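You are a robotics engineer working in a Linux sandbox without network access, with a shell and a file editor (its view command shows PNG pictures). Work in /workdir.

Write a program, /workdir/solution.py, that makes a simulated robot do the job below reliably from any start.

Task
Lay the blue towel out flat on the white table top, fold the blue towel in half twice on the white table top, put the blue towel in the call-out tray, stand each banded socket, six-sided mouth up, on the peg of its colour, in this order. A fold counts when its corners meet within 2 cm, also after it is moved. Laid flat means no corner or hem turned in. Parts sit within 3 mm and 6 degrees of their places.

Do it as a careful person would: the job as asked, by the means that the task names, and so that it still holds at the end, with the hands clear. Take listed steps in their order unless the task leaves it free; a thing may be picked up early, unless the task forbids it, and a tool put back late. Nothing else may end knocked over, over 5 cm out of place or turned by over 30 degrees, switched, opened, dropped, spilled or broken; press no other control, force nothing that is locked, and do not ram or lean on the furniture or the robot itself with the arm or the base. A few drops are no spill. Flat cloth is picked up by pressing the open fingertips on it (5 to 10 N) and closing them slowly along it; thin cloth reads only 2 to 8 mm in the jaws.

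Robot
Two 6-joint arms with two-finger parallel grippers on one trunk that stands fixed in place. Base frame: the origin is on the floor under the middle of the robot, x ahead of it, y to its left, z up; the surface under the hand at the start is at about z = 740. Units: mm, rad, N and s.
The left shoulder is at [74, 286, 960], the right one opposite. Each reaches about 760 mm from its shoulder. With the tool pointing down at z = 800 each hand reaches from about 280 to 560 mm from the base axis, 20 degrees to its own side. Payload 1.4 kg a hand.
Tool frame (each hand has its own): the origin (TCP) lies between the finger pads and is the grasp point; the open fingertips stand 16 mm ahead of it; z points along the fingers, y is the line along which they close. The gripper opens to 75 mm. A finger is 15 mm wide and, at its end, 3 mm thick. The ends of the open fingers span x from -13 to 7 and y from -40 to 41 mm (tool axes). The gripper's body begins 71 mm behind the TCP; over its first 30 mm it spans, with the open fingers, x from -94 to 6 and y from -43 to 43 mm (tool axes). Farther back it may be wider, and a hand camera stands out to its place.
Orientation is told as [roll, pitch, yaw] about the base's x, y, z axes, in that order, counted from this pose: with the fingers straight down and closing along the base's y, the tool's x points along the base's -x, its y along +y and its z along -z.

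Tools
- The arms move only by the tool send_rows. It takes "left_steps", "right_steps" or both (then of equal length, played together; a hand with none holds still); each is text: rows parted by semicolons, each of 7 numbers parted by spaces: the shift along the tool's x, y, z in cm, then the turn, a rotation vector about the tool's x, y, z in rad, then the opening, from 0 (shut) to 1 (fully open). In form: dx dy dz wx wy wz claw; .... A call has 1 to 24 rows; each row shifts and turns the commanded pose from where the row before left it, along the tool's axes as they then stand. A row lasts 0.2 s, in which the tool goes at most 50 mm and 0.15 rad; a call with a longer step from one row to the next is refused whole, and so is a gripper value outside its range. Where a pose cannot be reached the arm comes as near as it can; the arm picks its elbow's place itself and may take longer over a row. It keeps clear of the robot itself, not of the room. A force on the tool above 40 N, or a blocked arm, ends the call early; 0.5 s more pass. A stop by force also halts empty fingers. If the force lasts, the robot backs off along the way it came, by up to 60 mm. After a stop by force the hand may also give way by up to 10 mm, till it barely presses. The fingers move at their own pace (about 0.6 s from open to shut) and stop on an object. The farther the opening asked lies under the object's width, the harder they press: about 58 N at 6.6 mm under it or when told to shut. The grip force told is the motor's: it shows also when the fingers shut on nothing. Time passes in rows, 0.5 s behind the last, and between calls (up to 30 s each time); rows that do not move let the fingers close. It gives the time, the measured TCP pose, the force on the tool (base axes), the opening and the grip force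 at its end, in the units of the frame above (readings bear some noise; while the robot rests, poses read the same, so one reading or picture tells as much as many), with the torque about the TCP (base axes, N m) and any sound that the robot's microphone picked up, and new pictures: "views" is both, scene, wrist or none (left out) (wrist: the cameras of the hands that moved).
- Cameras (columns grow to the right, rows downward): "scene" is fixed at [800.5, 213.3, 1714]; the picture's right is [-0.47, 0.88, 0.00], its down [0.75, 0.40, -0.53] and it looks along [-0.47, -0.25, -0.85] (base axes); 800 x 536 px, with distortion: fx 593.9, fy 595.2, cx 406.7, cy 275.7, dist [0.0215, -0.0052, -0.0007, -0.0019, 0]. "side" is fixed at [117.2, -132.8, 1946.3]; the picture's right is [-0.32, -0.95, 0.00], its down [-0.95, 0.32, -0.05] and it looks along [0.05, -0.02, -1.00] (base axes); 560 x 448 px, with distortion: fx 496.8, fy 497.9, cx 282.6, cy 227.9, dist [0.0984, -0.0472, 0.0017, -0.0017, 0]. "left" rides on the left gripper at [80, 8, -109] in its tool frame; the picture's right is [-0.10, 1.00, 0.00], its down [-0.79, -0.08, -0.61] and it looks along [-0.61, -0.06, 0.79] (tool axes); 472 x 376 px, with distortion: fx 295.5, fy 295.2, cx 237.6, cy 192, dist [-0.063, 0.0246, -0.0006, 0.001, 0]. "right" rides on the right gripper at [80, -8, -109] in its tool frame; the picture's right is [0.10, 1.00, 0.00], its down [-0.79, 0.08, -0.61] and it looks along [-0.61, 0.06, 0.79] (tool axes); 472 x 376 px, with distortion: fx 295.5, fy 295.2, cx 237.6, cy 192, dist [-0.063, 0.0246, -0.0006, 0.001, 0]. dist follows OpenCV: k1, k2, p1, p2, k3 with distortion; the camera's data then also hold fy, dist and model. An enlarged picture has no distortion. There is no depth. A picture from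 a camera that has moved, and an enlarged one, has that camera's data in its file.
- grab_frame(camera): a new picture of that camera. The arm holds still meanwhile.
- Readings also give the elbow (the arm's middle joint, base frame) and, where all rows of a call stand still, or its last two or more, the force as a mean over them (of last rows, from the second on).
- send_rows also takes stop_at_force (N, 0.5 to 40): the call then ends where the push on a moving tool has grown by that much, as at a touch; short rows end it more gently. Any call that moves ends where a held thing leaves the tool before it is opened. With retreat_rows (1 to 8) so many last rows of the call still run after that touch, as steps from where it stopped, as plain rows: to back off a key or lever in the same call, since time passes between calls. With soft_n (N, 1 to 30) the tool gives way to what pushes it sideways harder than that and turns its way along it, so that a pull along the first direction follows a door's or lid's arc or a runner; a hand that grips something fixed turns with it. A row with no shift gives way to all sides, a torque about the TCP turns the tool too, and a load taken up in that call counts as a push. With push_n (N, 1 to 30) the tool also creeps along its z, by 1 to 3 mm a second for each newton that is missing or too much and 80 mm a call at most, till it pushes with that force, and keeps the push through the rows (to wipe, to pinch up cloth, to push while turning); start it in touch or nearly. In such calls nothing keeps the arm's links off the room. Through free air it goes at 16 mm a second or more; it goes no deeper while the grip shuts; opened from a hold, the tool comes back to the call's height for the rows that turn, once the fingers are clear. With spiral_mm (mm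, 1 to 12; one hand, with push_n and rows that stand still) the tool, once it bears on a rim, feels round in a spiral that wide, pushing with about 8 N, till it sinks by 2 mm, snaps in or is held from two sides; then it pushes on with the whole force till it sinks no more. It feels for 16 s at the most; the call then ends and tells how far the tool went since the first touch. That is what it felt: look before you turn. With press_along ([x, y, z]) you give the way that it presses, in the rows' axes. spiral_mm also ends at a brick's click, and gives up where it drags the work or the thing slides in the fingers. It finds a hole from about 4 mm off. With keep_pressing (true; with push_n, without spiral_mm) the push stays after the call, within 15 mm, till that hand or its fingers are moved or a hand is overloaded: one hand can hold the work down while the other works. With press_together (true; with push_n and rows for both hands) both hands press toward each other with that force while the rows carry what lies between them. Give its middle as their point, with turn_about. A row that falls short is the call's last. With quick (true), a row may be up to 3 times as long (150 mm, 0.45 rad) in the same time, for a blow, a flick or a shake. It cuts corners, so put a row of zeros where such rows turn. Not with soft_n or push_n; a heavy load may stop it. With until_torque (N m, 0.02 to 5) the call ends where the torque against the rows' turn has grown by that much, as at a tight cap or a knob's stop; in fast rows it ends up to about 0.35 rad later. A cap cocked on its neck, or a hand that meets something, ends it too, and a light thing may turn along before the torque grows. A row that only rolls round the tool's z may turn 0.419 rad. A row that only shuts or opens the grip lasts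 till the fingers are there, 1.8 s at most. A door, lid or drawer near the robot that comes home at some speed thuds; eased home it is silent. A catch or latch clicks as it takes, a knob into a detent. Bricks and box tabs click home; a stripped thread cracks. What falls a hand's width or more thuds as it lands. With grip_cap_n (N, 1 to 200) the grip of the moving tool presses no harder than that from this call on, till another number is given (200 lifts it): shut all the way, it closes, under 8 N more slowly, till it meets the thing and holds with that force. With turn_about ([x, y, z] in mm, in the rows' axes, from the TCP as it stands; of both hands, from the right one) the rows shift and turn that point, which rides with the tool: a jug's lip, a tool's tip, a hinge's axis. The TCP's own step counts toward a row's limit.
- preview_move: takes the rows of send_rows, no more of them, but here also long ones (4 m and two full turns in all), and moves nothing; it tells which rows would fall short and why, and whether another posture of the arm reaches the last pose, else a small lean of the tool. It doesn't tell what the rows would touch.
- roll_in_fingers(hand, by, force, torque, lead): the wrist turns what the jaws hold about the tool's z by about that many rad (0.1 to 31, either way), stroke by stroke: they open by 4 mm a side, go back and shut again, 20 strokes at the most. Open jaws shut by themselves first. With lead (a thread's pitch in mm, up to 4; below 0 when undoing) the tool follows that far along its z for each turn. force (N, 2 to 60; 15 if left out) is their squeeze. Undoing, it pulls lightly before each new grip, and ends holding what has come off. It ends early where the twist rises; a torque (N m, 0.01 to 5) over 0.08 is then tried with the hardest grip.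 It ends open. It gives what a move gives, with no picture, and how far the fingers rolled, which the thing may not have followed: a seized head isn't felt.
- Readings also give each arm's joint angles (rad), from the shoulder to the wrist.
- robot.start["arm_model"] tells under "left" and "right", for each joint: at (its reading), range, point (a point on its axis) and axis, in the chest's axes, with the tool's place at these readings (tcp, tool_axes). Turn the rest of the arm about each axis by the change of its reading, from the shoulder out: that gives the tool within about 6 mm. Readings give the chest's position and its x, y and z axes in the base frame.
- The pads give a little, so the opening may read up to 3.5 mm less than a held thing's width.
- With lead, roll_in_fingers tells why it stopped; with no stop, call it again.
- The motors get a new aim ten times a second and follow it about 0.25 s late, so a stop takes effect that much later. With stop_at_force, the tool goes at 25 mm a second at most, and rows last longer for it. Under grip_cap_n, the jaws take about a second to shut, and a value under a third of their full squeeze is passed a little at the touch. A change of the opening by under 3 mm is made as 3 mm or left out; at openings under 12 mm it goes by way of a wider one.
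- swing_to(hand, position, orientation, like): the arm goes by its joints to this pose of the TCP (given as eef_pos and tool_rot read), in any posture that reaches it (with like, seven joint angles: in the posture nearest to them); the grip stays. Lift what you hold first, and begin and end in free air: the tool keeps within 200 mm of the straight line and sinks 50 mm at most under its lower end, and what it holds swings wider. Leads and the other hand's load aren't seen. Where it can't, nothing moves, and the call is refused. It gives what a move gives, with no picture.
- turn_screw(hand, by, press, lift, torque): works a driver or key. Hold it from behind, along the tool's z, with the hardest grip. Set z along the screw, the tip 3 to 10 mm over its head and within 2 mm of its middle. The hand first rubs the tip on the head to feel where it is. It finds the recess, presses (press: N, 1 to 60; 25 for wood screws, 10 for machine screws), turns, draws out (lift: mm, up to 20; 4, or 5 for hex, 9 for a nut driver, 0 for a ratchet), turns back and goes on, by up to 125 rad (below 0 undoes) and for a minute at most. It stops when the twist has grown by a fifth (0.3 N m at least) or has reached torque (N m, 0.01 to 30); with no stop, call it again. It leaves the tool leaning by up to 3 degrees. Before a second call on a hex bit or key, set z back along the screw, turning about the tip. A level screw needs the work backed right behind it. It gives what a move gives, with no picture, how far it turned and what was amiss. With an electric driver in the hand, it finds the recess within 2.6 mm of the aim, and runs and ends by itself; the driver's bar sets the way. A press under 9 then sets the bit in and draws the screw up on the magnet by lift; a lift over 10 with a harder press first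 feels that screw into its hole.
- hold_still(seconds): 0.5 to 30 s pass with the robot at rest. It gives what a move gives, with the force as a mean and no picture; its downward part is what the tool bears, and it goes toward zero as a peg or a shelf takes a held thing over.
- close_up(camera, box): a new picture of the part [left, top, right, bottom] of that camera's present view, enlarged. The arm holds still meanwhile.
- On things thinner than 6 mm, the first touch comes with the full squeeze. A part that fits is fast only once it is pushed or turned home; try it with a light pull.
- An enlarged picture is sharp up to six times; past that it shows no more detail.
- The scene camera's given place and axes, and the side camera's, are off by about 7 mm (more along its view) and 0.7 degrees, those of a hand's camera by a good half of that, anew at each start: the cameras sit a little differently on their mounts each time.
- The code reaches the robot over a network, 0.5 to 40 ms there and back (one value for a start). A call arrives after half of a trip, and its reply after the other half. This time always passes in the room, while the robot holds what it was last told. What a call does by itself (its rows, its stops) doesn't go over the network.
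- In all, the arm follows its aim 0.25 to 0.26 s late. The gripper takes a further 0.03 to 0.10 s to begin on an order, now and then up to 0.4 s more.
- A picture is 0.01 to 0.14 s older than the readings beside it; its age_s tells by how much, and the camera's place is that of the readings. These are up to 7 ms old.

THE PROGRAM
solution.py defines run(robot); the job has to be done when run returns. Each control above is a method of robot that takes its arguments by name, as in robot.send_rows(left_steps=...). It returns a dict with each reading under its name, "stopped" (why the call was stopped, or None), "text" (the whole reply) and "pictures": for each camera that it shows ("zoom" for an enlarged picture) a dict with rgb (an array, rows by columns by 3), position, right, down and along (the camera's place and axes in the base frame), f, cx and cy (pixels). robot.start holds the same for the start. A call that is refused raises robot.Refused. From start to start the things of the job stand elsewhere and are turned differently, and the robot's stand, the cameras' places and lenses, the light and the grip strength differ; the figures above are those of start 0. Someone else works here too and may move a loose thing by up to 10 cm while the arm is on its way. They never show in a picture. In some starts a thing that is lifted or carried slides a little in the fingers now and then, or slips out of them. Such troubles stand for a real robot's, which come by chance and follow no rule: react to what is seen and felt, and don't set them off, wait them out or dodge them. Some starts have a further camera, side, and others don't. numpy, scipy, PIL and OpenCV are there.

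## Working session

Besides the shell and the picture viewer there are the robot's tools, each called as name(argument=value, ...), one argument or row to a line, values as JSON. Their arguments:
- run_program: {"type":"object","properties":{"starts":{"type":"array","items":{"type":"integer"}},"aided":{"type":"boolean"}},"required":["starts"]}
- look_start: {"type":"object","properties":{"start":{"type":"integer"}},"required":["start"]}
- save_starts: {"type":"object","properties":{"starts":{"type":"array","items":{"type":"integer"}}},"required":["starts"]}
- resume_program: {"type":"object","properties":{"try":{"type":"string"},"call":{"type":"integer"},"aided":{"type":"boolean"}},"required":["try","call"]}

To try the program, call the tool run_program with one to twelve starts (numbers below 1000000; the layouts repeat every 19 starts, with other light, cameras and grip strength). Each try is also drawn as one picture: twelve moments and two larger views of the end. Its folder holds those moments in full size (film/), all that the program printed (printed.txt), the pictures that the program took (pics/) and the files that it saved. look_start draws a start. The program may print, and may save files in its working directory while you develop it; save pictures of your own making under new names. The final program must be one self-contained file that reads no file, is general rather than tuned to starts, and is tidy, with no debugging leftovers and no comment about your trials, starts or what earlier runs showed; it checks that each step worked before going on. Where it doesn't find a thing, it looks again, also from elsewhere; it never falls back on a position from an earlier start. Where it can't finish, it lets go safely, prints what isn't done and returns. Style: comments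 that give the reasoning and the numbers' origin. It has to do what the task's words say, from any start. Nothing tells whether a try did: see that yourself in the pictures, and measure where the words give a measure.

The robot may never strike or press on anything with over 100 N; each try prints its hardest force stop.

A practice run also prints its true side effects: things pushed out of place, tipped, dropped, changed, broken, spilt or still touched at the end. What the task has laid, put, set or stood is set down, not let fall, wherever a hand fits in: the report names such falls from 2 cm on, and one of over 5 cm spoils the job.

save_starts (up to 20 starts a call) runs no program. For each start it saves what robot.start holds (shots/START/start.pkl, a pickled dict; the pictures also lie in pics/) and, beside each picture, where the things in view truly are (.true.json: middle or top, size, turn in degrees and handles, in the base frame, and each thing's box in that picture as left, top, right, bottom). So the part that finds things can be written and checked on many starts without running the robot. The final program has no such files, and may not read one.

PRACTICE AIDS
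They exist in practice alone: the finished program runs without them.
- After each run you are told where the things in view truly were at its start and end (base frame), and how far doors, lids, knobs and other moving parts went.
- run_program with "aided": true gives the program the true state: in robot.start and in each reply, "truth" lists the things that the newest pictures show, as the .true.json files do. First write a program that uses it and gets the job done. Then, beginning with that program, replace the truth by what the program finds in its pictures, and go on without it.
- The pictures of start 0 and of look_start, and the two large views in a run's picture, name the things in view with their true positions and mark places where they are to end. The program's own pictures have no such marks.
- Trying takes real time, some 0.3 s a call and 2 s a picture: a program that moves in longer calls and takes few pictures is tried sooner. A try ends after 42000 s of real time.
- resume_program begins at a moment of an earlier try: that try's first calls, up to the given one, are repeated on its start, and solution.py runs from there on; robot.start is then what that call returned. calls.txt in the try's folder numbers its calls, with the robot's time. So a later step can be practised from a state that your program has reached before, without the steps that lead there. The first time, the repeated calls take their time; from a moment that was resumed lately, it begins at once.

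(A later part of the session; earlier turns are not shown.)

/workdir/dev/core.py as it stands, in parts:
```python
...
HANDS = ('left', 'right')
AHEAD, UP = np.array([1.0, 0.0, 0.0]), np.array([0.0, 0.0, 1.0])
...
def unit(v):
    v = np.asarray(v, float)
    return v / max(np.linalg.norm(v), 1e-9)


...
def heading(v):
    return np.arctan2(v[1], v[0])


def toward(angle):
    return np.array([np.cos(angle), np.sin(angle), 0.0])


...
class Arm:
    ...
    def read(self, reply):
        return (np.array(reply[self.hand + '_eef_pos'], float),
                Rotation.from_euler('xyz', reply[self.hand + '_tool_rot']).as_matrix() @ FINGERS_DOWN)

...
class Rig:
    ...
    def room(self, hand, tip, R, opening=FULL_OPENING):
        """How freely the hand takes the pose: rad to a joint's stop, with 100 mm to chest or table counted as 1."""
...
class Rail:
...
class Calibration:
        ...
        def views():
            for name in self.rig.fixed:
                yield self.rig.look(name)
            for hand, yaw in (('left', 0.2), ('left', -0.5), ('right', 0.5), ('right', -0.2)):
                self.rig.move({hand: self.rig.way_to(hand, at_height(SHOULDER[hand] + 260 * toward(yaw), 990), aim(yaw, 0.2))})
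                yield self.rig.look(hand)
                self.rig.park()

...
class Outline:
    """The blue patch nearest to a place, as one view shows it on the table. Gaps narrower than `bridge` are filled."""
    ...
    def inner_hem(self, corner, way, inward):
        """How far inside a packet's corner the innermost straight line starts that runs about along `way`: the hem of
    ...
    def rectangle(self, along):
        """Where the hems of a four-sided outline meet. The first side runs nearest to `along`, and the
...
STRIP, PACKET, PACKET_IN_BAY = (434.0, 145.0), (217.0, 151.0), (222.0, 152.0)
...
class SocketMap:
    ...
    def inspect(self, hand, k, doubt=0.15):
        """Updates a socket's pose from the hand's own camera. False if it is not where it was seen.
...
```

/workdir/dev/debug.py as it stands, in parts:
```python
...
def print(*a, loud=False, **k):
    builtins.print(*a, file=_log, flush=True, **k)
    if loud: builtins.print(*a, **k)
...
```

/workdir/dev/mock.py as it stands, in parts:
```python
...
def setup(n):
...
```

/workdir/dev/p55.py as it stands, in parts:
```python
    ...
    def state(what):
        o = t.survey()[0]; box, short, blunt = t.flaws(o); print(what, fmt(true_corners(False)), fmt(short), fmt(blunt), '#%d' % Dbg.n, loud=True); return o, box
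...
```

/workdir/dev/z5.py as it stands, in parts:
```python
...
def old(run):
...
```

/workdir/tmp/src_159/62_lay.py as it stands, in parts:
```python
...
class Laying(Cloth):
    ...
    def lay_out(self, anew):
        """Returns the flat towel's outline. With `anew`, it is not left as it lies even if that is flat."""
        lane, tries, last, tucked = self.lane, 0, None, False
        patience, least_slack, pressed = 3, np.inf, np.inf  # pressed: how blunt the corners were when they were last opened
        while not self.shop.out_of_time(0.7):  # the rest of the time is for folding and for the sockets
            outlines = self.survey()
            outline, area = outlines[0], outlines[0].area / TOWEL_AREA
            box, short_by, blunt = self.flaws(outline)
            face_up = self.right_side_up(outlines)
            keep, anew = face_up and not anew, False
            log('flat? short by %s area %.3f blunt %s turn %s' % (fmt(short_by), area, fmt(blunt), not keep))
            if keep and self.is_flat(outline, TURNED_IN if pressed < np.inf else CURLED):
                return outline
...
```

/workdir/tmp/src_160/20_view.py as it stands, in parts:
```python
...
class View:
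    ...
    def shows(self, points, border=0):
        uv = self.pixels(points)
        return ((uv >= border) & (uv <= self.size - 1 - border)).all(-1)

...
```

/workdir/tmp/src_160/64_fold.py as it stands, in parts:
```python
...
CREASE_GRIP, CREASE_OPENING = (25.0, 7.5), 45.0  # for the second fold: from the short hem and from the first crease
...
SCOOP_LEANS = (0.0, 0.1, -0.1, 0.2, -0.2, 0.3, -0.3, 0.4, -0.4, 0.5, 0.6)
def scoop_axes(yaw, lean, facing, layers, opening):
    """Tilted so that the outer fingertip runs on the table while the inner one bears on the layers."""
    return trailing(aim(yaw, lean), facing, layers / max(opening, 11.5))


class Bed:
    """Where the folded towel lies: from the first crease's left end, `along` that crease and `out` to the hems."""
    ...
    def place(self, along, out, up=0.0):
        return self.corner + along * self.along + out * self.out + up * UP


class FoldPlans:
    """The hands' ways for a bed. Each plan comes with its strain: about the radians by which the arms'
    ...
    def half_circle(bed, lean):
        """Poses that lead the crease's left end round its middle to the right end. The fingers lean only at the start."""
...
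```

```bash
cd /workdir; cp tmp/src_159/60_towel.py src/60_towel.py; cp tmp/src_159/62_lay.py src/62_lay.py; sed -i 's/out_of_time(0.7):  # the rest/out_of_time(0.85):  # the rest/' src/62_lay.py; diff tmp/src_160/62_lay.py src/62_lay.py; diff tmp/src_159/62_lay.py src/62_lay.py; ./build.sh; grep -n "^bed\|^fold2\|^fold1" runs/160_start307/log.txt; for s in 300 307 302 311; do echo == $s; grep -A16 "^into tray" runs/160_start$s/log.txt | cut -c1-150 | head -56; done
```

```text
12d11
< RIDGE_INSET = 42.0  # from the long hem; the towel bends about every 21 mm, and a hem that ends up in the jaws lands turned under
63c62
<                 span = self.pinch_corners({hand: grip[1:] for hand, grip in zip(HANDS, grips)}, RIDGE_INSET) \
---
>                 span = self.pinch_corners({hand: grip[1:] for hand, grip in zip(HANDS, grips)}) \
34c34
<         while not self.shop.out_of_time(0.7):  # the rest of the time is for folding and for the sockets
---
>         while not self.shop.out_of_time(0.85):  # the rest of the time is for folding and for the sockets
never used: [] lines 2881 longest 163
196:bed 1.43 [259,-146,740] -96
197:fold1 inf None
213:bed 1.43 [259,-146,740] -96
214:fold1 0.6 (np.float64(0.45), np.float64(0.0))
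425:bed 1.43 [259,-146,740] -96
426:fold1 0.7500000000000001 (np.float64(0.7000000000000001), np.float64(0.0))
477:bed 1.43 [259,-146,740] -96
478:fold1 0.6 (np.float64(0.45), np.float64(0.0))
503:fold2 [266,-138,740] -96 None 432
509:fold2 [266,-138,740] -96 None 432
515:fold2 [266,-138,740] -96 None 432
697:bed 1.43 [259,-146,740] -96
698:fold1 0.65 (np.float64(0.55), np.float64(0.0))
723:fold2 [267,-144,740] -96 0.0 432
== 300
into tray left 0.20 0.0
  #277 t522 r24 l [367,-80,863] F[-7,6,-2] o75.0 g0 
  #278 t522 r1 l [367,-81,863] F[-3,4,-1] o75.0 g0 
as_seen [-4.997,-3.014,-0.007,0.011] 60 1.00
  #281 t524 r3 l [355,-100,786] F[4,-4,0] o35.9 g0 
  #282 t526 r3 l [356,-99,760] F[-2,4,2] o35.9 g0 
  #283 t526 r1 l [357,-97,751] F[-6,7,1] o35.9 g0 
  #284 t529 r8 l [355,-100,743] F[3,0,9] o35.9 g0 
  #285 t531 r9 l [354,-126,743] F[-3,4,10] o0.0 g38 
  #286 t533 r2 l [354,-121,763] F[2,-2,0] o0.0 g38 stopped in row 2 (left hand): the held thing left the tool; the commanded pose is now the measured 
stopped 0.2
  #287 t535 r9 l [354,-121,1078] F[-6,6,-4] o74.7 g0 
  #288 t540 r24 l [-50,563,941] F[2,-5,-2] o74.7 g0 
  #289 t541 r1 l [-98,570,936] F[3,-5,-2] o74.7 g0 
survey at 291 2
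     towel [[436,-322,746],[430,-318,744],[438,-324,743],[437,-322,741]] 0.27 top 754.0 apart ['4', '10']
STEP 2 False
--
into tray left 0.39 0.1
  #294 t547 r24 l [346,-95,868] F[-6,7,-2] o74.7 g0 
  #295 t548 r1 l [345,-96,868] F[-3,3,0] o74.7 g0 
as_seen [-4.204,-3.049,-0.005,0.005] 68 1.00
  #298 t550 r3 l [354,-112,785] F[0,0,2] o35.7 g0 
  #299 t551 r3 l [354,-112,759] F[-5,4,1] o35.7 g0 
  #300 t552 r1 l [354,-112,754] F[-2,2,2] o35.7 g0 
  #301 t554 r8 l [354,-113,742] F[-2,4,10] o35.7 g0 
  #302 t557 r9 l [354,-141,741] F[-2,4,8] o0.0 g37 
  #303 t558 r2 l [352,-135,763] F[4,-3,-2] o0.0 g37 
  #304 t560 r9 l [351,-137,1080] F[5,-6,5] o74.7 g0 
  #305 t566 r24 l [-11,564,949] F[2,-4,-2] o74.7 g0 
  #306 t566 r2 l [-98,572,940] F[4,-5,-2] o74.7 g0 
survey at 308 2
     towel [[438,-336,746],[431,-336,744],[440,-343,743],[438,-341,741]] 0.27 top 755.0 apart ['7', '11']
STEP 2 False
RES state2 t566 #308 open 0.27 d01 7 d23 3 d03 7 d12 11 d02 8 d13 9
--
into tray left 0.46 0.1
  #311 t573 r24 l [353,-72,867] F[-4,6,-1] o74.7 g0 
  #312 t574 r2 l [349,-118,862] F[-6,8,0] o74.7 g0 
as_seen [-4.363,-2.723,-0.004,0.003] 67 1.00
  #315 t576 r3 l [353,-134,787] F[-1,0,2] o35.7 g0 
  #316 t577 r3 l [353,-134,761] F[-4,3,2] o35.7 g0 
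  #317 t578 r1 l [353,-134,753] F[1,-1,1] o35.7 g0 
  #318 t580 r8 l [352,-136,743] F[-2,4,9] o35.7 g0 
  #319 t583 r9 l [354,-165,740] F[0,2,8] o2.1 g53 
  #320 t584 r2 l [352,-159,762] F[2,-2,-2] o1.9 g53 
  #321 t590 r24 l [471,130,774] F[4,-2,-1] o1.9 g53 
  #322 t595 r24 l [475,449,770] F[-6,-2,1] o1.9 g53 
  #323 t596 r4 l [475,472,777] F[-4,-2,1] o49.6 g0 
  #324 t598 r6 l [474,487,843] F[-4,-1,-2] o49.6 g0 
  #325 t600 r7 l [475,488,1081] F[-2,-2,-3] o74.7 g0 
  #326 t604 r20 l [-99,573,940] F[2,-3,0] o74.7 g0 
survey at 328 2
== 307
into tray right 1.21 0.0
  #697 t1420 r19 r [321,-355,858] F[-2,1,0] o74.4 g0 
as_seen [-2.023,-2.704,-0.002,0.032] 51 1.00
  #700 t1422 r3 r [317,-368,785] F[-3,1,2] o36.4 g0 
  #701 t1423 r3 r [318,-367,760] F[-2,0,2] o36.4 g0 
  #702 t1424 r1 r [317,-367,753] F[-1,1,2] o36.4 g0 
  #703 t1426 r8 r [316,-368,746] F[2,0,11] o36.4 g0 
  #704 t1434 r10 r [309,-392,747] F[1,2,11] o0.0 g3 
  #705 t1434 r2 r [311,-391,769] F[4,0,-3] o0.0 g0 
  #706 t1437 r10 r [312,-393,1078] F[0,-2,-3] o74.4 g0 
  #707 t1441 r17 r [-98,-570,938] F[2,4,-1] o74.4 g0 
survey at 709 2
     towel [[355,-591,748],[347,-592,747],[361,-593,746],[352,-594,741]] 0.27 top 759.0 apart ['8', '14']
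STEP 2 False
RES state2 t1441 #709 open 0.27 d01 8 d23 10 d03 8 d12 14 d02 7 d13 8
folded? over [-1,-2,-4,0] blunt [4,4,3,3] area 0.994 line 0.013
tray 0.94 0.68 [0.0,-0.1,-0.1] -0.000
--
into tray right 1.21 0.0
  #712 t1446 r19 r [313,-364,864] F[-1,1,0] o74.4 g0 
as_seen [-3.079,-3.181,-0.002,0.032] 59 1.00
  #715 t1449 r3 r [308,-378,786] F[1,0,2] o35.6 g0 
  #716 t1450 r3 r [307,-376,760] F[-1,0,3] o35.6 g0 
  #717 t1450 r1 r [308,-376,754] F[0,0,3] o35.6 g0 
  #718 t1453 r8 r [308,-377,745] F[2,1,8] o35.6 g0 
  #719 t1455 r9 r [301,-401,746] F[2,3,7] o0.0 g44 
  #720 t1457 r2 r [302,-400,768] F[1,0,0] o0.0 g43 stopped in row 2 (right hand): the held thing left the tool; the commanded pose is now the measured
stopped 0.1
  #721 t1459 r10 r [303,-400,1078] F[1,-1,0] o75.2 g0 
  #722 t1463 r18 r [-101,-571,941] F[0,0,0] o75.2 g0 
survey at 724 2
     towel [[354,-603,748],[346,-605,747],[359,-605,746],[351,-606,741]] 0.27 top 757.0 apart ['8', '13']
STEP 2 False
RES state2 t1463 #724 open 0.27 d01 8 d23 9 d03 8 d12 13 d02 6 d13 8
folded? over [-2,-3,-5,0] blunt [3,3,2,3] area 0.992 line 0.014
--
into tray right 1.22 0.0
  #727 t1469 r19 r [306,-377,863] F[-2,1,-1] o75.2 g0 
as_seen [-3.117,-2.631,-0.001,0.034] 56 1.00
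  #730 t1471 r3 r [303,-395,786] F[0,-1,2] o36.0 g0 
  #731 t1472 r3 r [300,-393,760] F[2,-1,1] o36.0 g0 
  #732 t1473 r1 r [300,-392,752] F[-2,0,1] o36.0 g0 
  #733 t1475 r8 r [300,-393,746] F[0,1,11] o36.0 g0 
  #734 t1482 r10 r [293,-421,745] F[-1,2,11] o1.6 g0 
  #735 t1484 r2 r [294,-418,766] F[1,0,0] o0.0 g44 stopped in row 2 (right hand): the held thing left the tool; the commanded pose is now the measured
stopped 0.2
  #736 t1486 r10 r [294,-417,1080] F[-2,-1,-4] o75.2 g0 
  #737 t1490 r18 r [-101,-572,940] F[2,6,-3] o75.2 g0 
survey at 739 2
     towel [[357,-613,748],[345,-623,747],[358,-623,746],[350,-624,741]] 0.27 top 762.0 apart ['9', '16']
STEP 2 False
RES state2 t1490 #739 open 0.27 d01 16 d23 9 d03 15 d12 13 d02 10 d13 8
survey at 741 2
== 302
into tray right 0.84 0.0
  #314 t573 r19 r [415,-310,860] F[-4,1,0] o74.4 g0 
as_seen [0.771,-5.415,-0.002,0.022] 49 0.98
  #317 t575 r3 r [416,-330,787] F[0,0,2] o36.2 g0 
  #318 t576 r3 r [416,-329,759] F[-3,0,1] o36.2 g0 
  #319 t577 r1 r [418,-330,753] F[0,0,1] o36.2 g0 
  #320 t579 r8 r [417,-331,744] F[1,0,8] o36.2 g0 
  #321 t582 r10 r [415,-356,746] F[-1,2,11] o4.6 g54 
  #322 t583 r2 r [417,-353,766] F[2,1,-2] o3.6 g55 
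  #323 t588 r24 r [466,-47,796] F[1,1,-2] o3.6 g55 
  #324 t592 r15 r [467,153,769] F[-4,-7,1] o3.6 g55 
  #325 t594 r4 r [467,180,774] F[1,1,1] o49.9 g0 
  #326 t595 r6 r [446,170,836] F[4,6,0] o49.9 g0 
  #327 t597 r7 r [445,171,1080] F[3,4,2] o74.9 g0 
  #328 t602 r24 r [85,-570,951] F[0,4,-2] o74.9 g0 
  #329 t604 r4 r [-97,-570,937] F[2,5,-1] o74.9 g0 
survey at 331 1
== 311
into tray right 1.35 0.0
  #281 t518 r19 r [329,-347,861] F[-2,0,0] o74.2 g0 
as_seen [5.35,-4.737,-0.003,0.001] 44 0.98
  #284 t520 r3 r [338,-366,784] F[-1,0,3] o36.5 g0 
  #285 t522 r3 r [335,-365,760] F[-3,0,2] o36.5 g0 
  #286 t522 r1 r [336,-366,753] F[-3,2,3] o36.5 g0 
  #287 t524 r8 r [336,-367,742] F[-2,2,8] o36.5 g1 
  #288 t532 r10 r [333,-386,742] F[-1,3,11] o6.4 g6 
  #289 t532 r2 r [335,-387,770] F[0,0,-2] o6.4 g5 
  #290 t538 r24 r [557,-181,791] F[5,1,0] o3.8 g54 
  #291 t542 r18 r [729,-12,766] F[-11,-4,4] o3.5 g54 
  #292 t543 r4 r [742,1,786] F[-5,-2,2] o49.9 g0 
  #293 t545 r6 r [701,-10,833] F[9,3,-2] o49.9 g0 
  #294 t547 r7 r [701,-12,1080] F[11,3,2] o74.9 g0 
  #295 t552 r24 r [76,-611,944] F[0,2,-1] o74.9 g0 
  #296 t554 r4 r [-97,-570,936] F[3,4,-2] o74.9 g0 
survey at 298 2
--
into tray right 1.35 0.0
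  #687 t1292 r19 r [330,-347,859] F[4,-1,0] o74.2 g0 
as_seen [6.545,-4.434,-0.001,0.002] 43 0.98
  #690 t1294 r3 r [338,-367,786] F[-1,0,2] o36.5 g0 
  #691 t1295 r3 r [337,-366,760] F[0,1,2] o36.5 g0 
  #692 t1296 r1 r [338,-367,753] F[0,0,2] o36.5 g0 
  #693 t1298 r8 r [337,-369,742] F[2,1,9] o36.5 g1 
  #694 t1305 r10 r [333,-390,742] F[-1,3,14] o6.1 g7 
  #695 t1306 r2 r [334,-391,768] F[1,-1,-3] o6.1 g7 
  #696 t1312 r24 r [558,-181,794] F[-8,-2,0] o6.1 g7 
  #697 t1316 r18 r [728,-12,769] F[-12,-5,3] o3.5 g54 
  #698 t1317 r4 r [739,1,788] F[1,1,-1] o50.2 g0 
  #699 t1319 r6 r [701,-10,837] F[10,3,-2] o50.2 g0 
  #700 t1321 r7 r [701,-11,1079] F[-10,-4,-3] o74.9 g0 
  #701 t1326 r24 r [76,-612,945] F[1,3,-3] o74.9 g0 
  #702 t1328 r4 r [-99,-570,936] F[2,6,-3] o74.9 g0 
survey at 704 2
```

```bash
cd /workdir/dev; cat > z6.py <<'EOF'
from z5 import *
for s in (300, 301, 302, 306, 311):
    for a in old('160_start%d' % s): print(a)
EOF
timeout 60 python3 z6.py; ls ../runs/160_start302/v33[0-5]*; sed -n 1,60p ../src/50_outline.py; grep -n "def look_at" -A22 ../src/30_rig.py; grep -n "def room" -A16 ../src/30_rig.py
```

```text
160_start300   spread 39 top [36,0]   36.5  0.0 | 36.5  0.0
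160_start301   spread 15 top [0,2]     0.0!  0.0! |  0.0  0.0
160_start302   spread 22 top [1,13]   20.5!  0.0! | 18.0!  0.0!
160_start306   spread 11 top [3,2]    10.5  0.0 |  0.0  0.0
160_start311   spread  8 top [0,1]     0.0  0.0 |  0.0  0.0
160_start311   spread 11 top [1,3]     0.0  0.0 |  0.0  0.0
../runs/160_start302/v330_scene.jpg
../runs/160_start302/v331_side.jpg
../runs/160_start302/v332_scene.jpg
../runs/160_start302/v333_side.jpg
../runs/160_start302/v334_scene.jpg
../runs/160_start302/v335_side.jpg


# ----------------------------------------------------------------------------------------------
# The towel's outline on the table
# ----------------------------------------------------------------------------------------------

TOWEL_LONG, TOWEL_SHORT = 432.0, 294.0  # measured on the flat towel
TOWEL_DIAGONAL = np.hypot(TOWEL_LONG, TOWEL_SHORT)
TOWEL_AREA = TOWEL_LONG * TOWEL_SHORT
CLOTH_Z = TABLE_Z + 2.0
WALES_APART = 6.4  # the weave's diagonal ribs, measured along either hem


def balanced(view, blur):
    """The picture's logarithm, without the colour cast that its grey parts show."""
    light = np.log(cv2.GaussianBlur(view.rgb.astype(np.float32), (0, 0), blur) + 6)
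    cast = light - light[..., 2:]
    grey = (np.abs(cast) < [0.35, 0.2, 1]).all(-1) & (light[..., 1] > np.log(50))
    return light - np.median(cast[grey], 0) if grey.any() else light


def blueness(view):
    """About 0.5 on the towel, 0.25 in its sheen and 0 on the table."""
    r, g, b = np.moveaxis(balanced(view, 0.7), -1, 0)
    return np.minimum(0.55 * (b - r), 1.2 * (b - g))


class Corner:
    """A bend of the outline, with the ways that its sides run. `trust` tells how much it looks like a true corner."""

    def __init__(self, point, sides, trust):
        self.point, self.sides, self.trust = point, sides, trust


class Outline:
    """The blue patch nearest to a place, as one view shows it on the table. Gaps narrower than `bridge` are filled."""

    def __init__(self, view, near, half, tray, least_area=8000.0, bridge=1):
        self.view = view
        self.plan = Plan(at_height(near, CLOTH_Z), half, 1.0)
        points = self.plan.points()
        values = view.sample(points, blueness(view))
        blue = cv2.morphologyEx(np.uint8((np.nan_to_num(values) > 0.17) & ~tray(points)), cv2.MORPH_OPEN, np.ones((3, 3), np.uint8))
        blue = cv2.morphologyEx(blue, cv2.MORPH_CLOSE, cv2.getStructuringElement(cv2.MORPH_ELLIPSE, (bridge, bridge)))
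        patches = [c[:, 0] for c in cv2.findContours(blue, cv2.RETR_EXTERNAL, cv2.CHAIN_APPROX_NONE)[0]
                   if cv2.contourArea(c) > least_area]
        self.found = bool(patches)
        if not self.found:
            return
        patch = min(patches, key=lambda c: dist(self.plan.place(c), near).min())
        self.mask = cv2.fillPoly(np.zeros_like(blue), [patch], 1)
        self.depths = cv2.distanceTransform(np.pad(self.mask, 1), cv2.DIST_L2, 5)[1:-1, 1:-1]
        self.area = float(self.mask.sum())
        rim = self.plan.place(patch)
        length = np.r_[0, np.cumsum(dist(rim, np.roll(rim, -1, 0)))]
        closed = np.vstack([rim, rim[:1]])
        self.rim = np.stack([np.interp(np.arange(0, length[-1], 1.05), length, c) for c in closed.T], 1)  # about 1 mm apart
        self.middle = self.plan.place(np.argwhere(self.mask).mean(0)[::-1])

    def depth(self, points):
231:    def look_at(self, name, points):
232-        """An enlarged picture that just holds the points, as far as the camera covers them."""
233-        self.steady(name)
234-        whole = self.outlook(name)
235-        uv = np.clip(whole.pixels(points).reshape(-1, 2), 0, whole.size)
236-        share = np.clip((np.ptp(uv, axis=0) / whole.size).max(), 1 / 6, 1)  # sharp up to six times (task)
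237-        half = share * whole.size / 2
238-        middle = np.clip((uv.min(0) + uv.max(0)) / 2, half, whole.size - half)
239-        box = [int(v) for v in np.r_[middle - half, middle + half]]
240-        picture = self.call('close_up', camera=name, box=box)['pictures']['zoom']
241-        return View(picture, *self.camera_pose(name))
242-
243-    def parked(self, hand):
244-        """Swung out and back, an arm hides nothing of the table, not even from a camera over the robot's back."""
245-        yaw = 2.1 if hand == 'left' else -2.1
246-        return at_height(SHOULDER[hand] + 315 * toward(yaw), 940), aim(yaw)
247-
248-    def park(self, hands=HANDS):
249-        """Parks the hands together, one by one if they stop each other, and by their joints if an arm has got stuck."""
250-        def away(group):
251-            return [hand for hand in group if np.linalg.norm(self.tip(hand) - self.parked(hand)[0]) > 30]
252-
253-        for group in [hands] + [[hand] for hand in hands] * 2:
112:    def room(self, hand, tip, R, opening=FULL_OPENING):
113-        """How freely the hand takes the pose: rad to a joint's stop, with 100 mm to chest or table counted as 1."""
114-        q = self.joints_at(hand, tip, R)
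115-        joints = min((q - JOINT_LOW).min(), (JOINT_HIGH - q).min())
116-        if joints < 0:
117-            return joints
118-        points, guard = hull(tip, R), np.inf
119-        if points[:, 0].min() < GUARDED[1, 0] + 100:  # the robot goes by its motors' readings
120-            guard = guard_gap(*motor_pose(hand, q))
121-        mast = dist(tip - 257 * R[:, 2], [0, 0]) - 130  # the wrist must stay off the post between the shoulders
122-        shoulder = min(dist(part[part[:, 2] < 1050], SHOULDER[hand]).min(initial=200) - least  # and the hand off its arm's foot
123-                       for part, least in ((points, 70), (hull(tip, R, JAW_SLIDES), 97)))
124-        low = np.vstack([points, hull(tip, R, FINGER_BASES + np.sign(FINGER_BASES) * [0, opening / 2, 0])])
125-        gap = min(guard, chest_gap(points).min(), (low[:, 2] - self.ground(low)).min(), mast, shoulder)
126-        return min(joints, gap / 100)
127-
128-    def body(self, hand, tip, R):
```

```bash
cd /workdir/dev; cat > z7.py <<'EOF'
import glob, re, numpy as np
for f in sorted(glob.glob('/workdir/runs/1[2-6][0-9]_start*/log.txt')):
    run = f.split('/')[-2]
    if int(run[:3]) < 124: continue
    L = open(f).read().split('\n'); c = None; out = []
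    for i, l in enumerate(L):
        if l.startswith('     towel'): c = np.array(eval(l.split()[1]), float); top = l.split()[4]
        if l.startswith(('into tray', 'fold2')) and 'None' not in l:
            rows = []; c2 = None
            for m in L[i + 1:]:
                if m.startswith('     towel'): c2 = np.array(eval(m.split()[1]), float)
                if m.startswith('STEP'): made = m.split()[2]; break
                g = re.match(r'  #\d+ t\d+ r(\d+) (\w) (\[.*?\]) F(\[.*?\]) o([\d.]+)', m)
                if g: rows.append((int(g[1]), np.array(eval(g[3])), eval(g[4]), float(g[5]), g[2]))
            else: continue
            k = next((j for j, r in enumerate(rows) if r[3] < 15), None)
            if k is None: continue
            j = max(j for j in range(k) if rows[j][0] == 8) if any(r[0] == 8 for r in rows[:k]) else k - 1
            if l.startswith('fold2') and made == 'True': continue
            s = '%s %s %s z%d moved %.0f o%.1f/%.1f %s' % (l[:5], rows[k][4], l.split()[-1][:4], rows[j][1][2], np.linalg.norm((rows[k][1] - rows[j][1])[:2]), rows[k][3], rows[min(k + 2, len(rows) - 1)][3], made)
            if c is not None and c2 is not None:
                s += ' top %s' % top + (' shift %.0f' % np.linalg.norm((c2 - c).mean(0)) if made != 'True' else ' spread %.0f>%.0f' % tuple(np.linalg.norm(a[:, None] - a, axis=-1).max() for a in (c, c2)))
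            out.append(s)
    if out: print(run, '\n              '.join(out))
EOF
python3 z7.py
```

```text
124_start19 into  r 0.0 z741 moved 17 o7.1/3.7 True top 760.0 spread 16>15
124_start20 into  r 0.0 z740 moved 23 o4.0/3.8 True top 764.0 spread 17>13
124_start25 into  l 0.1 z743 moved 26 o3.9/3.4 True top 755.0 spread 7>5
124_start27 into  r 0.0 z741 moved 21 o5.9/5.6 True top 760.0 spread 18>14
124_start29 into  r 0.0 z742 moved 20 o6.1/5.8 True top 758.0 spread 14>12
124_start30 into  l 0.0 z745 moved 26 o5.7/3.3 True top 763.0 spread 15>15
124_start32 into  r 0.0 z742 moved 23 o6.7/2.0 True top 766.0 spread 20>18
124_start33 into  l 0.0 z752 moved 25 o4.4/3.7 True top 758.0 spread 9>9
124_start36 into  r 0.0 z741 moved 20 o6.1/6.0 True top 756.0 spread 8>6
124_start37 into  l 0.1 z743 moved 25 o1.6/1.4 True top 776.0 spread 60>70
131_start60 into  r 0.0 z743 moved 24 o5.9/5.5 True top 757.0 spread 9>10
131_start66 into  r 0.0 z741 moved 22 o6.0/6.0 True top 760.0 spread 14>14
131_start71 into  l 0.1 z746 moved 23 o4.0/3.8 True top 757.0 spread 10>7
131_start72 into  l 0.0 z742 moved 25 o4.2/3.8 True top 757.0 spread 14>13
131_start81 into  r 0.0 z742 moved 23 o4.5/3.9 True top 760.0 spread 18>17
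147_start38 into  r 0.0 z740 moved 20 o6.7/6.4 True top 759.0 spread 13>12
147_start44 into  l 0.1 z744 moved 26 o7.4/3.7 True top 764.0 spread 22>17
147_start47 into  r 0.0 z742 moved 20 o3.8/3.8 True top 763.0 spread 15>14
147_start48 into  r 0.0 z742 moved 23 o4.3/3.8 True top 757.0 spread 35>9
151_start49 into  l 0.1 z744 moved 34 o2.6/2.3 True top 766.0 spread 17>15
152_start43 into  r 0.0 z742 moved 20 o6.9/3.8 True top 765.0 spread 22>20
152_start48 into  r 0.0 z742 moved 19 o6.2/3.8 True top 760.0 spread 15>13
152_start50 into  l 0.1 z748 moved 26 o5.2/5.0 True top 758.0 spread 7>8
152_start66 into  r 0.0 z741 moved 22 o3.9/3.6 True top 756.0 spread 10>10
152_start83 into  r 0.0 z742 moved 20 o6.4/5.9 True top 766.0 spread 23>22
156_start120 into  l 0.0 z744 moved 26 o3.8/3.4 True top 759.0 spread 9>7
156_start121 into  r 0.0 z742 moved 20 o6.2/6.0 True top 759.0 spread 15>12
156_start123 into  r 0.0 z742 moved 22 o4.2/3.6 True top 761.0 spread 18>19
156_start124 into  r 0.0 z744 moved 24 o4.1/3.5 True top 760.0 spread 14>16
156_start126 into  l 0.1 z747 moved 20 o4.0/3.8 True top 757.0 spread 9>7
156_start127 into  r 0.0 z742 moved 22 o3.3/1.8 True top 760.0 spread 25>28
              into  r 0.0 z742 moved 21 o5.9/5.3 True top 762.0 spread 19>17
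156_start128 into  l 0.1 z747 moved 24 o0.0/74.9 False top 767.0 shift 13
              into  l 0.2 z748 moved 25 o0.0/74.9 False top 767.0 shift 6
              into  l 0.2 z748 moved 27 o0.0/74.9 False top 767.0 shift 9
156_start130 into  r 0.0 z742 moved 23 o6.1/3.6 True top 765.0 spread 38>35
156_start133 into  r 0.0 z740 moved 24 o7.2/1.7 True top 761.0 spread 16>13
158_start146 into  r 0.0 z743 moved 19 o6.5/6.2 True top 758.0 spread 10>9
158_start151 into  l 0.2 z745 moved 27 o5.3/4.5 True top 759.0 spread 10>15
160_start300 into  l 0.0 z743 moved 26 o0.0/74.7 False top 757.0 shift 8
              into  l 0.1 z742 moved 28 o0.0/74.7 False top 754.0 shift 18
              into  l 0.1 z743 moved 29 o2.1/1.9 True top 755.0 spread 11>39
160_start301 into  r 0.0 z742 moved 20 o6.5/6.2 True top 762.0 spread 20>15
160_start302 into  r 0.0 z744 moved 25 o4.6/3.6 True top 755.0 spread 8>22
160_start306 into  l 0.1 z743 moved 28 o7.0/1.9 True top 759.0 spread 13>11
160_start307 into  r 0.0 z746 moved 25 o0.0/74.4 False top 764.0 shift 3
              into  r 0.0 z745 moved 25 o0.0/75.2 False top 759.0 shift 12
              into  r 0.0 z746 moved 29 o1.6/75.2 False top 757.0 shift 16
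160_start311 into  r 0.0 z742 moved 19 o6.4/3.8 True top 758.0 spread 8>8
              into  r 0.0 z742 moved 21 o6.1/6.1 True top 761.0 spread 8>11
```

```bash
cd /workdir/dev; grep -n "def shows" -A6 ../src/20_view.py; cat mock.py | head -70; cat z3.py | head -20; cat > z8.py <<'EOF'
import z5
from z5 import *
def measure(v, bay, along):
    o = Outline(v, bay, 220, lambda p: np.abs((p - bay) @ np.cross(UP, along)) > 104)
    if not o.found: return 'none'
    box = o.rectangle(along)
    return '%s a%.2f c%d %s' % ('   ' if o.view.shows(o.rim, 3).all() else 'cut', o.area / np.prod(PACKET), o.view.shows(box[2], 8), ' '.join('%4.1f' % o.inner_hem(box[2], unit(box[a] - box[2]), unit(box[b] - box[2])) for a, b in ((1, 3), (3, 1))))
z5.measure = measure
runs = [d.split('/')[-2] for d in sorted(glob.glob('/workdir/runs/1[0-6][0-9]_start*/views.pkl')) if os.path.exists(d[:-9] + 'log.txt')]
with Pool(2) as p:
    for l in p.map(new, list(C), 1) + p.map(old, runs, 1):
        for a in l:
            if 'cut' in a: print(a)
EOF
timeout 100 python3 z8.py
```

```text
38:    def shows(self, points, border=0):
39-        uv = self.pixels(points)
40-        return ((uv >= border) & (uv <= self.size - 1 - border)).all(-1)
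41-
42-    def sample(self, points, image=None):
43-        """The image's values (colours, unless another image is given) at points; NaN outside."""
44-        uv = self.pixels(points).astype(np.float32)
"""Kinematic mock: exercises the towel's code paths and checks reach, for any saved start."""
from off import *
import core, time, builtins
LOG = []
core.fmt = fmt; core.Q = {}
for n in ('check_sockets', 'check_one', 'check_held', 'snap', 'true_corners', 'fold_data'): setattr(core, n, lambda *a: None)
core.log = lambda *a, **k: LOG.append(' '.join(map(str, a)))
class Refused(Exception): pass
class Robot:
    Refused = Refused
    def __init__(s, n): s.start = start(n); s.r = {k: v for k, v in s.start.items() if k != 'pictures'}; s.r['stopped'] = None; s.notes = []
    def hold_still(s, seconds): s.r['clock'] += seconds + .8; return dict(s.r)
    def send_rows(s, **a):
        paths = {}
        for h in HANDS:
            if h + '_steps' not in a: continue
            p, R = s.rig.arms[h].read(s.r); rows = np.array([[float(v) for v in r.split()] for r in a[h + '_steps'].split(';')])
            assert np.linalg.norm(rows[:, :3], axis=1).max() <= 5 and np.linalg.norm(rows[:, 3:6], axis=1).max() <= .15 and len(rows) <= 24
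            paths[h] = []
            for r in rows: p = p + R @ r[:3] * 10; R = R @ rot(r[3:6]); paths[h].append((p + R @ FINGER_END, R))
            if 'push_n' in a and abs((R @ a['press_along'])[2]) > .9: p = p + UP * (TABLE_Z + 2 - (p + R @ FINGER_END)[2])
            s.r[h + '_eef_pos'] = p; s.r[h + '_tool_rot'] = Rotation.from_matrix(R @ FINGERS_DOWN).as_euler('xyz'); s.r[h + '_opening'] = max(rows[-1, 6] * 75, 3)
        for i in range(len(rows)):
            gap = s.rig.arm_gap({h: paths[h][i] for h in paths})
            room = min(s.rig.room(h, *paths[h][i]) for h in paths)
            if gap < 45 or room < 0.015:
                import traceback
                s.notes.append('%s gap %.0f room %.2f %s' % ([f.name + ':' + f.line[:38] for f in traceback.extract_stack() if f.name not in ('send_rows', 'call', 'send', 'move', 'carry', 'go', 'shift')][-1], gap, room, ''.join(h[0] + fmt(paths[h][i][0]) for h in paths if s.rig.room(h, *paths[h][i]) == room))); break
        s.r['clock'] += .2 * len(rows) + .7
        return dict(s.r)
def things(n): return {t['name'] + ('_bay' if 'top' in t and 'tray' in t['name'] else ''): t for f in glob.glob('/workdir/shots/%d/pics/*.true.json' % n) for t in json.load(open(f))['things']}
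def setup(n):
    robot = Robot(n); rig = robot.rig = Rig(robot); T = things(n); bay = T['call-out tray_bay']; yaw = np.radians(bay['yaw'] + 90)
    shop = Shop.__new__(Shop); shop.rig = rig; shop.rail = Rail(*(np.array(bay['top']) - rot([0, 0, yaw]) @ BAY_CENTRE)[:2], yaw); rig.ground = shop.ground; shop.bay_filling = 0
    top = T['white table top']; shop.edge = TableEdge.__new__(TableEdge); shop.edge.inward = toward(np.radians(top['yaw'] - 90)); shop.edge.inward *= np.sign(shop.edge.inward[0])
    shop.edge.point = np.array(top['top']) - 335 * shop.edge.inward
    shop.sockets = {COLOURS.index(k.split()[0]): np.array(t['centre']) for k, t in T.items() if 'socket' in k}
    shop.follow_tray = lambda: None; rig.poly = None; rig.T = T
    def look(name, points=None):
        rig.steady(name); v = rig.outlook(name); im = np.full(v.rgb.shape, 200, np.uint8); poly = rig.poly
        ring = np.vstack([np.linspace(a, b, 30) for a, b in zip(poly, np.roll(poly, -1, 0))])
        if name in HANDS: ring = ring[(ring - v.p) @ v.R[:, 2] > 20]
        if len(ring) > 3: cv2.fillPoly(im, [np.int32(np.clip(v.pixels(ring), -3000, 3000) * 16)], (50, 80, 190), cv2.LINE_AA, 4)
        return View(dict(v.picture, rgb=im), v.p, v.R)
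    rig.look = rig.look_at = look
    return robot, rig, shop
def rect(o, a, b): return at_height(np.array([o, o + a, o + a + b, o + b]), CLOTH_Z)
if __name__ == '__main__':
  for n in map(int, sys.argv[1:]):
    t0 = time.time(); robot, rig, shop = setup(n); out = []
    c = np.array(rig.T['blue towel']['corners']); rig.poly = at_height(cv2.boxPoints(cv2.minAreaRect(np.float32(c[:, :2]))), CLOTH_Z); first = rig.poly
    class S:
        survey = lambda s, w: None
        def clear(s, test):
            s.k = [k for k, p in shop.sockets.items() if test(p, 0)]; m = Sockets(shop); m.sights = [type('F', (), dict(clutter=lambda s, p: np.zeros(len(p))))()]
            for k in shop.sockets: m.mouths[k] = UP
            for k in s.k:
                p = m.plan(k, lambda spot: not test(spot, 15)); out.append('%s%s' % (COLOURS[k][:3], '+%.0f' % dist(p[1][0], m.places[k]) if p else 'X'))
                if p: m.places[k] = p[1][0]
    rig.park(); clear_lane(shop, S()); lane = shop.lane; t1 = time.time()
    t = Towel(shop); out.append('plan %.0fs' % (time.time() - t1))
    core.lowest_point = lambda views, held, c: held - 490 * UP
    def step(name, f):
        c = rig.reply['clock']; r = f(); out.append('%s%s %.0f' % (name, '' if r is not None and r is not False else ' FAIL', rig.reply['clock'] - c)); return r
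    step('any', lambda: t.take_any_corner(t.survey())) or (t.put_down(), setattr(rig, 'poly', rect(lane.place(50, 30), 350 * lane.side, 150 * lane.out)), step('any', lambda: t.take_any_corner(t.survey())))
    step('low', t.take_lowest_corner)
    t.stretch = lambda: 480 if len(out) < 99 and not hasattr(t, 'second') else 394
    def fhe(other, e):
        t.second = 1; h = rig.tip('left'); rig.poly = np.array([at_height(h, CLOTH_Z), lane.place(40, 500), lane.place(270, 360)]); return t.survey(park=False)[0], lane.place(270, 360)
    t.free_hem_end = fhe
from z1 import *
cv2.setNumThreads(1)
side = np.array([0, -1., 0])
def outline_of(f, half=330):
    v = view_of(f); small = v.rgb[::4, ::4].astype(float); b = (small[..., 2] > 1.5 * small[..., 0]) & (small[..., 2] > 1.2 * small[..., 1]) & (small[..., 2] > 50)
    if b.sum() < 200: return None
    r, c = np.median(np.argwhere(b), 0) * 4
    d = v.R @ np.r_[(np.array([c, r]) - v.centre) / v.focal, 1]; mid = v.p + d * (742 - v.p[2]) / d[2]
    o = Outline(v, mid, half, lambda p: np.zeros(p.shape[:-1], bool))
    return o if o.found else None
def one(s):
    out = []
    for n, t, f in zooms('/workdir/runs/159_start%d' % s)[6:]:
        o = outline_of(f)
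        if o is None: continue
        a = o.area / TOWEL_AREA
        if a < 0.84: out.append('%.0f' % (100 * a)); continue
        box = o.rectangle(side); sh = np.tile([TOWEL_LONG, TOWEL_SHORT], 2) - dist(box, np.roll(box, -1, 0)); bl = dist(box[:, None], o.rim).min(1)
        out.append('#%d%s(%s|%s)' % (n, 'gB'[int(o.twill(side) < 0)], fmt(sh[[1, 3]])[1:-1], fmt(bl)[1:-1]))
    return '%d: ' % s + ' '.join(out)
159:301        spread  7 top [0,4]    none | cut a0.62 c0  0.0  0.0
159:302        spread 16 top [8,4]        a1.00 c1  8.0  0.0 | cut a1.00 c0  0.0  0.0
159:307        spread  5 top [1,0]    cut a1.00 c1  0.0  0.0 |     a1.03 c1  0.0  0.0
124_start30    spread 15 top [1,0]    cut a0.98 c1  0.0  0.0 |     a1.02 c1  0.0  0.0
131_start60    spread 10 top [0,6]    cut a0.98 c1  0.0 10.0 |     a1.05 c1  0.0  7.5
131_start72    spread 13 top [0,8]    cut a1.02 c1  0.0  0.0 |     a1.05 c1  0.0  9.0
131_start81    spread 17 top [0,9]    cut a0.99 c1  0.0 11.0 |     a1.04 c1  0.0 11.5
147_start47    spread 14 top [4,8]    cut a0.97 c1  0.0  0.0 | cut a0.98 c1  0.0  0.0
152_start43    spread 20 top [0,13]       a1.03 c1  0.0 11.0 | cut a1.01 c1  0.0 12.0
152_start83    spread 22 top [11,0]       a1.01 c1 16.0  0.0 | cut a1.01 c0 11.5  0.0
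156_start120   spread  7 top [0,2]        a1.06 c1  0.0  0.0 | cut a1.02 c1  0.0  0.0
156_start121   spread 12 top [0,4]    cut a0.98 c1  0.0  0.0 | cut a1.02 c1  0.0  0.0
156_start123   spread 19 top [1,13]   cut a0.98 c1  0.0 11.5 |     a1.07 c1  0.0 13.5
156_start127   spread 28 top [13,0]   cut a1.06 c0 12.0  4.0 | cut a0.98 c0  0.0  0.0
156_start127   spread 17 top [0,0]        a1.05 c1  0.0  0.0 | cut a1.00 c1  0.0  0.0
156_start130   spread 35 top [0,4]    cut a1.01 c1  0.0  0.0 |     a1.03 c1  0.0  4.5
160_start301   spread 15 top [0,2]    cut a0.99 c1  0.0  0.0 |     a1.01 c1  0.0  0.0
160_start302   spread 22 top [1,13]   cut a1.01 c1 20.5  0.0 | cut a1.02 c0 18.0  0.0
```

```bash
cd /workdir/dev; python3 - <<'EOF'
from sub import *
import inspect; print(inspect.getsource(sub))
EOF
cat > z9.py <<'EOF'
from mock import *
import pickle
robot, rig, shop = setup(307 % 19)
s = pickle.load(open('/workdir/runs/160_start307/state.pkl', 'rb'))
for h in HANDS: rig.arms[h].error, rig.arms[h].mount = s['arms'][h]
shop.rail = Rail(*s['rail']); shop.sockets = s['sockets']
P = FoldPlans(shop)
for c in ([266,-138,740], [267,-144,740], [259,-146,740], [266,-130,740]):
    bed = Bed(np.array(c, float), toward(np.radians(-96)))
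    out = []
    for lean in SCOOP_LEANS[:7]:
        scoop = [(bed.place(*CREASE_GRIP, up), scoop_axes(heading(-bed.along), lean, -bed.out, 3, CREASE_OPENING)) for up in (0, 30, 60, 100)]
        r = [rig.room('right', *pose) for pose in scoop + P.half_circle(bed, lean)]
        out.append('%.1f: %.3f@%d' % (lean, min(r), np.argmin(r)))
    print(c, ' '.join(out))
EOF
timeout 60 python3 z9.py; grep -n "def fold_across" -A22 ../src/64_fold.py
```

```text
def sub(f, a, b, n=1):
    f = '/workdir/src/' + f if '/' not in f else f
    s = open(f).read(); assert s.count(a) >= 1, (f, a[:60]); open(f, 'w').write(s.replace(a, b, n))

[266, -138, 740] 0.0: 0.085@16 0.1: 0.085@16 -0.1: 0.085@16 0.2: 0.085@16 -0.2: 0.085@16 0.3: 0.085@16 -0.3: 0.085@16
[267, -144, 740] 0.0: 0.134@16 0.1: 0.134@16 -0.1: 0.134@16 0.2: 0.134@16 -0.2: 0.134@16 0.3: 0.134@16 -0.3: 0.134@16
[259, -146, 740] 0.0: 0.126@16 0.1: 0.126@16 -0.1: 0.126@16 0.2: 0.126@16 -0.2: 0.126@16 0.3: 0.126@16 -0.3: 0.126@16
[266, -130, 740] 0.0: 0.072@16 0.1: 0.072@16 -0.1: 0.072@16 0.2: 0.072@16 -0.2: 0.072@16 0.3: 0.072@16 -0.3: 0.072@16
231:    def fold_across(self, outline):
232-        """The right hand scoops up the crease at the left end, and turns that half over like a page.
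233-
234-        The crease is stiff and leads the rest of the half round with it, so the layers stay as they lie.
235-        The hand's own camera first finds both of the crease's ends.
236-        """
237-        seen = self.bed_of(outline)
238-        lean, ends = self.plans.page_turn(seen)[1], []
239-        log('fold2', fmt(seen.corner), '%.0f' % np.degrees(heading(seen.along)), lean, '%.0f' % seen.length)
240-        if lean is None:
241-            return False
242-        for along, R in ((seen.length - CREASE_GRIP[0], trailing(aim(heading(seen.along)), -seen.out, 0.2)),
243-                         (CREASE_GRIP[0], scoop_axes(heading(-seen.along), lean, -seen.out, 3, CREASE_OPENING))):
244-            exact = self.aim_at(outline, {'right': (seen.place(along, CREASE_GRIP[1]), R)}, 120)
245-            if exact is None:
246-                return False
247-            ends.append(exact['right'][0])
248-        along = unit(ends[0] - ends[1])
249-        bed = Bed(Bed(ends[1], along).place(*np.negative(CREASE_GRIP)), along, dist(*ends) + 2 * CREASE_GRIP[0])
250-        if not self.scoop('right', ends[1], heading(-along), lean, -bed.out, 3, CREASE_OPENING):
251-            return False
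252-        snap(self, 'scooped', seen)
253-        poses = self.plans.half_circle(bed, lean)
```

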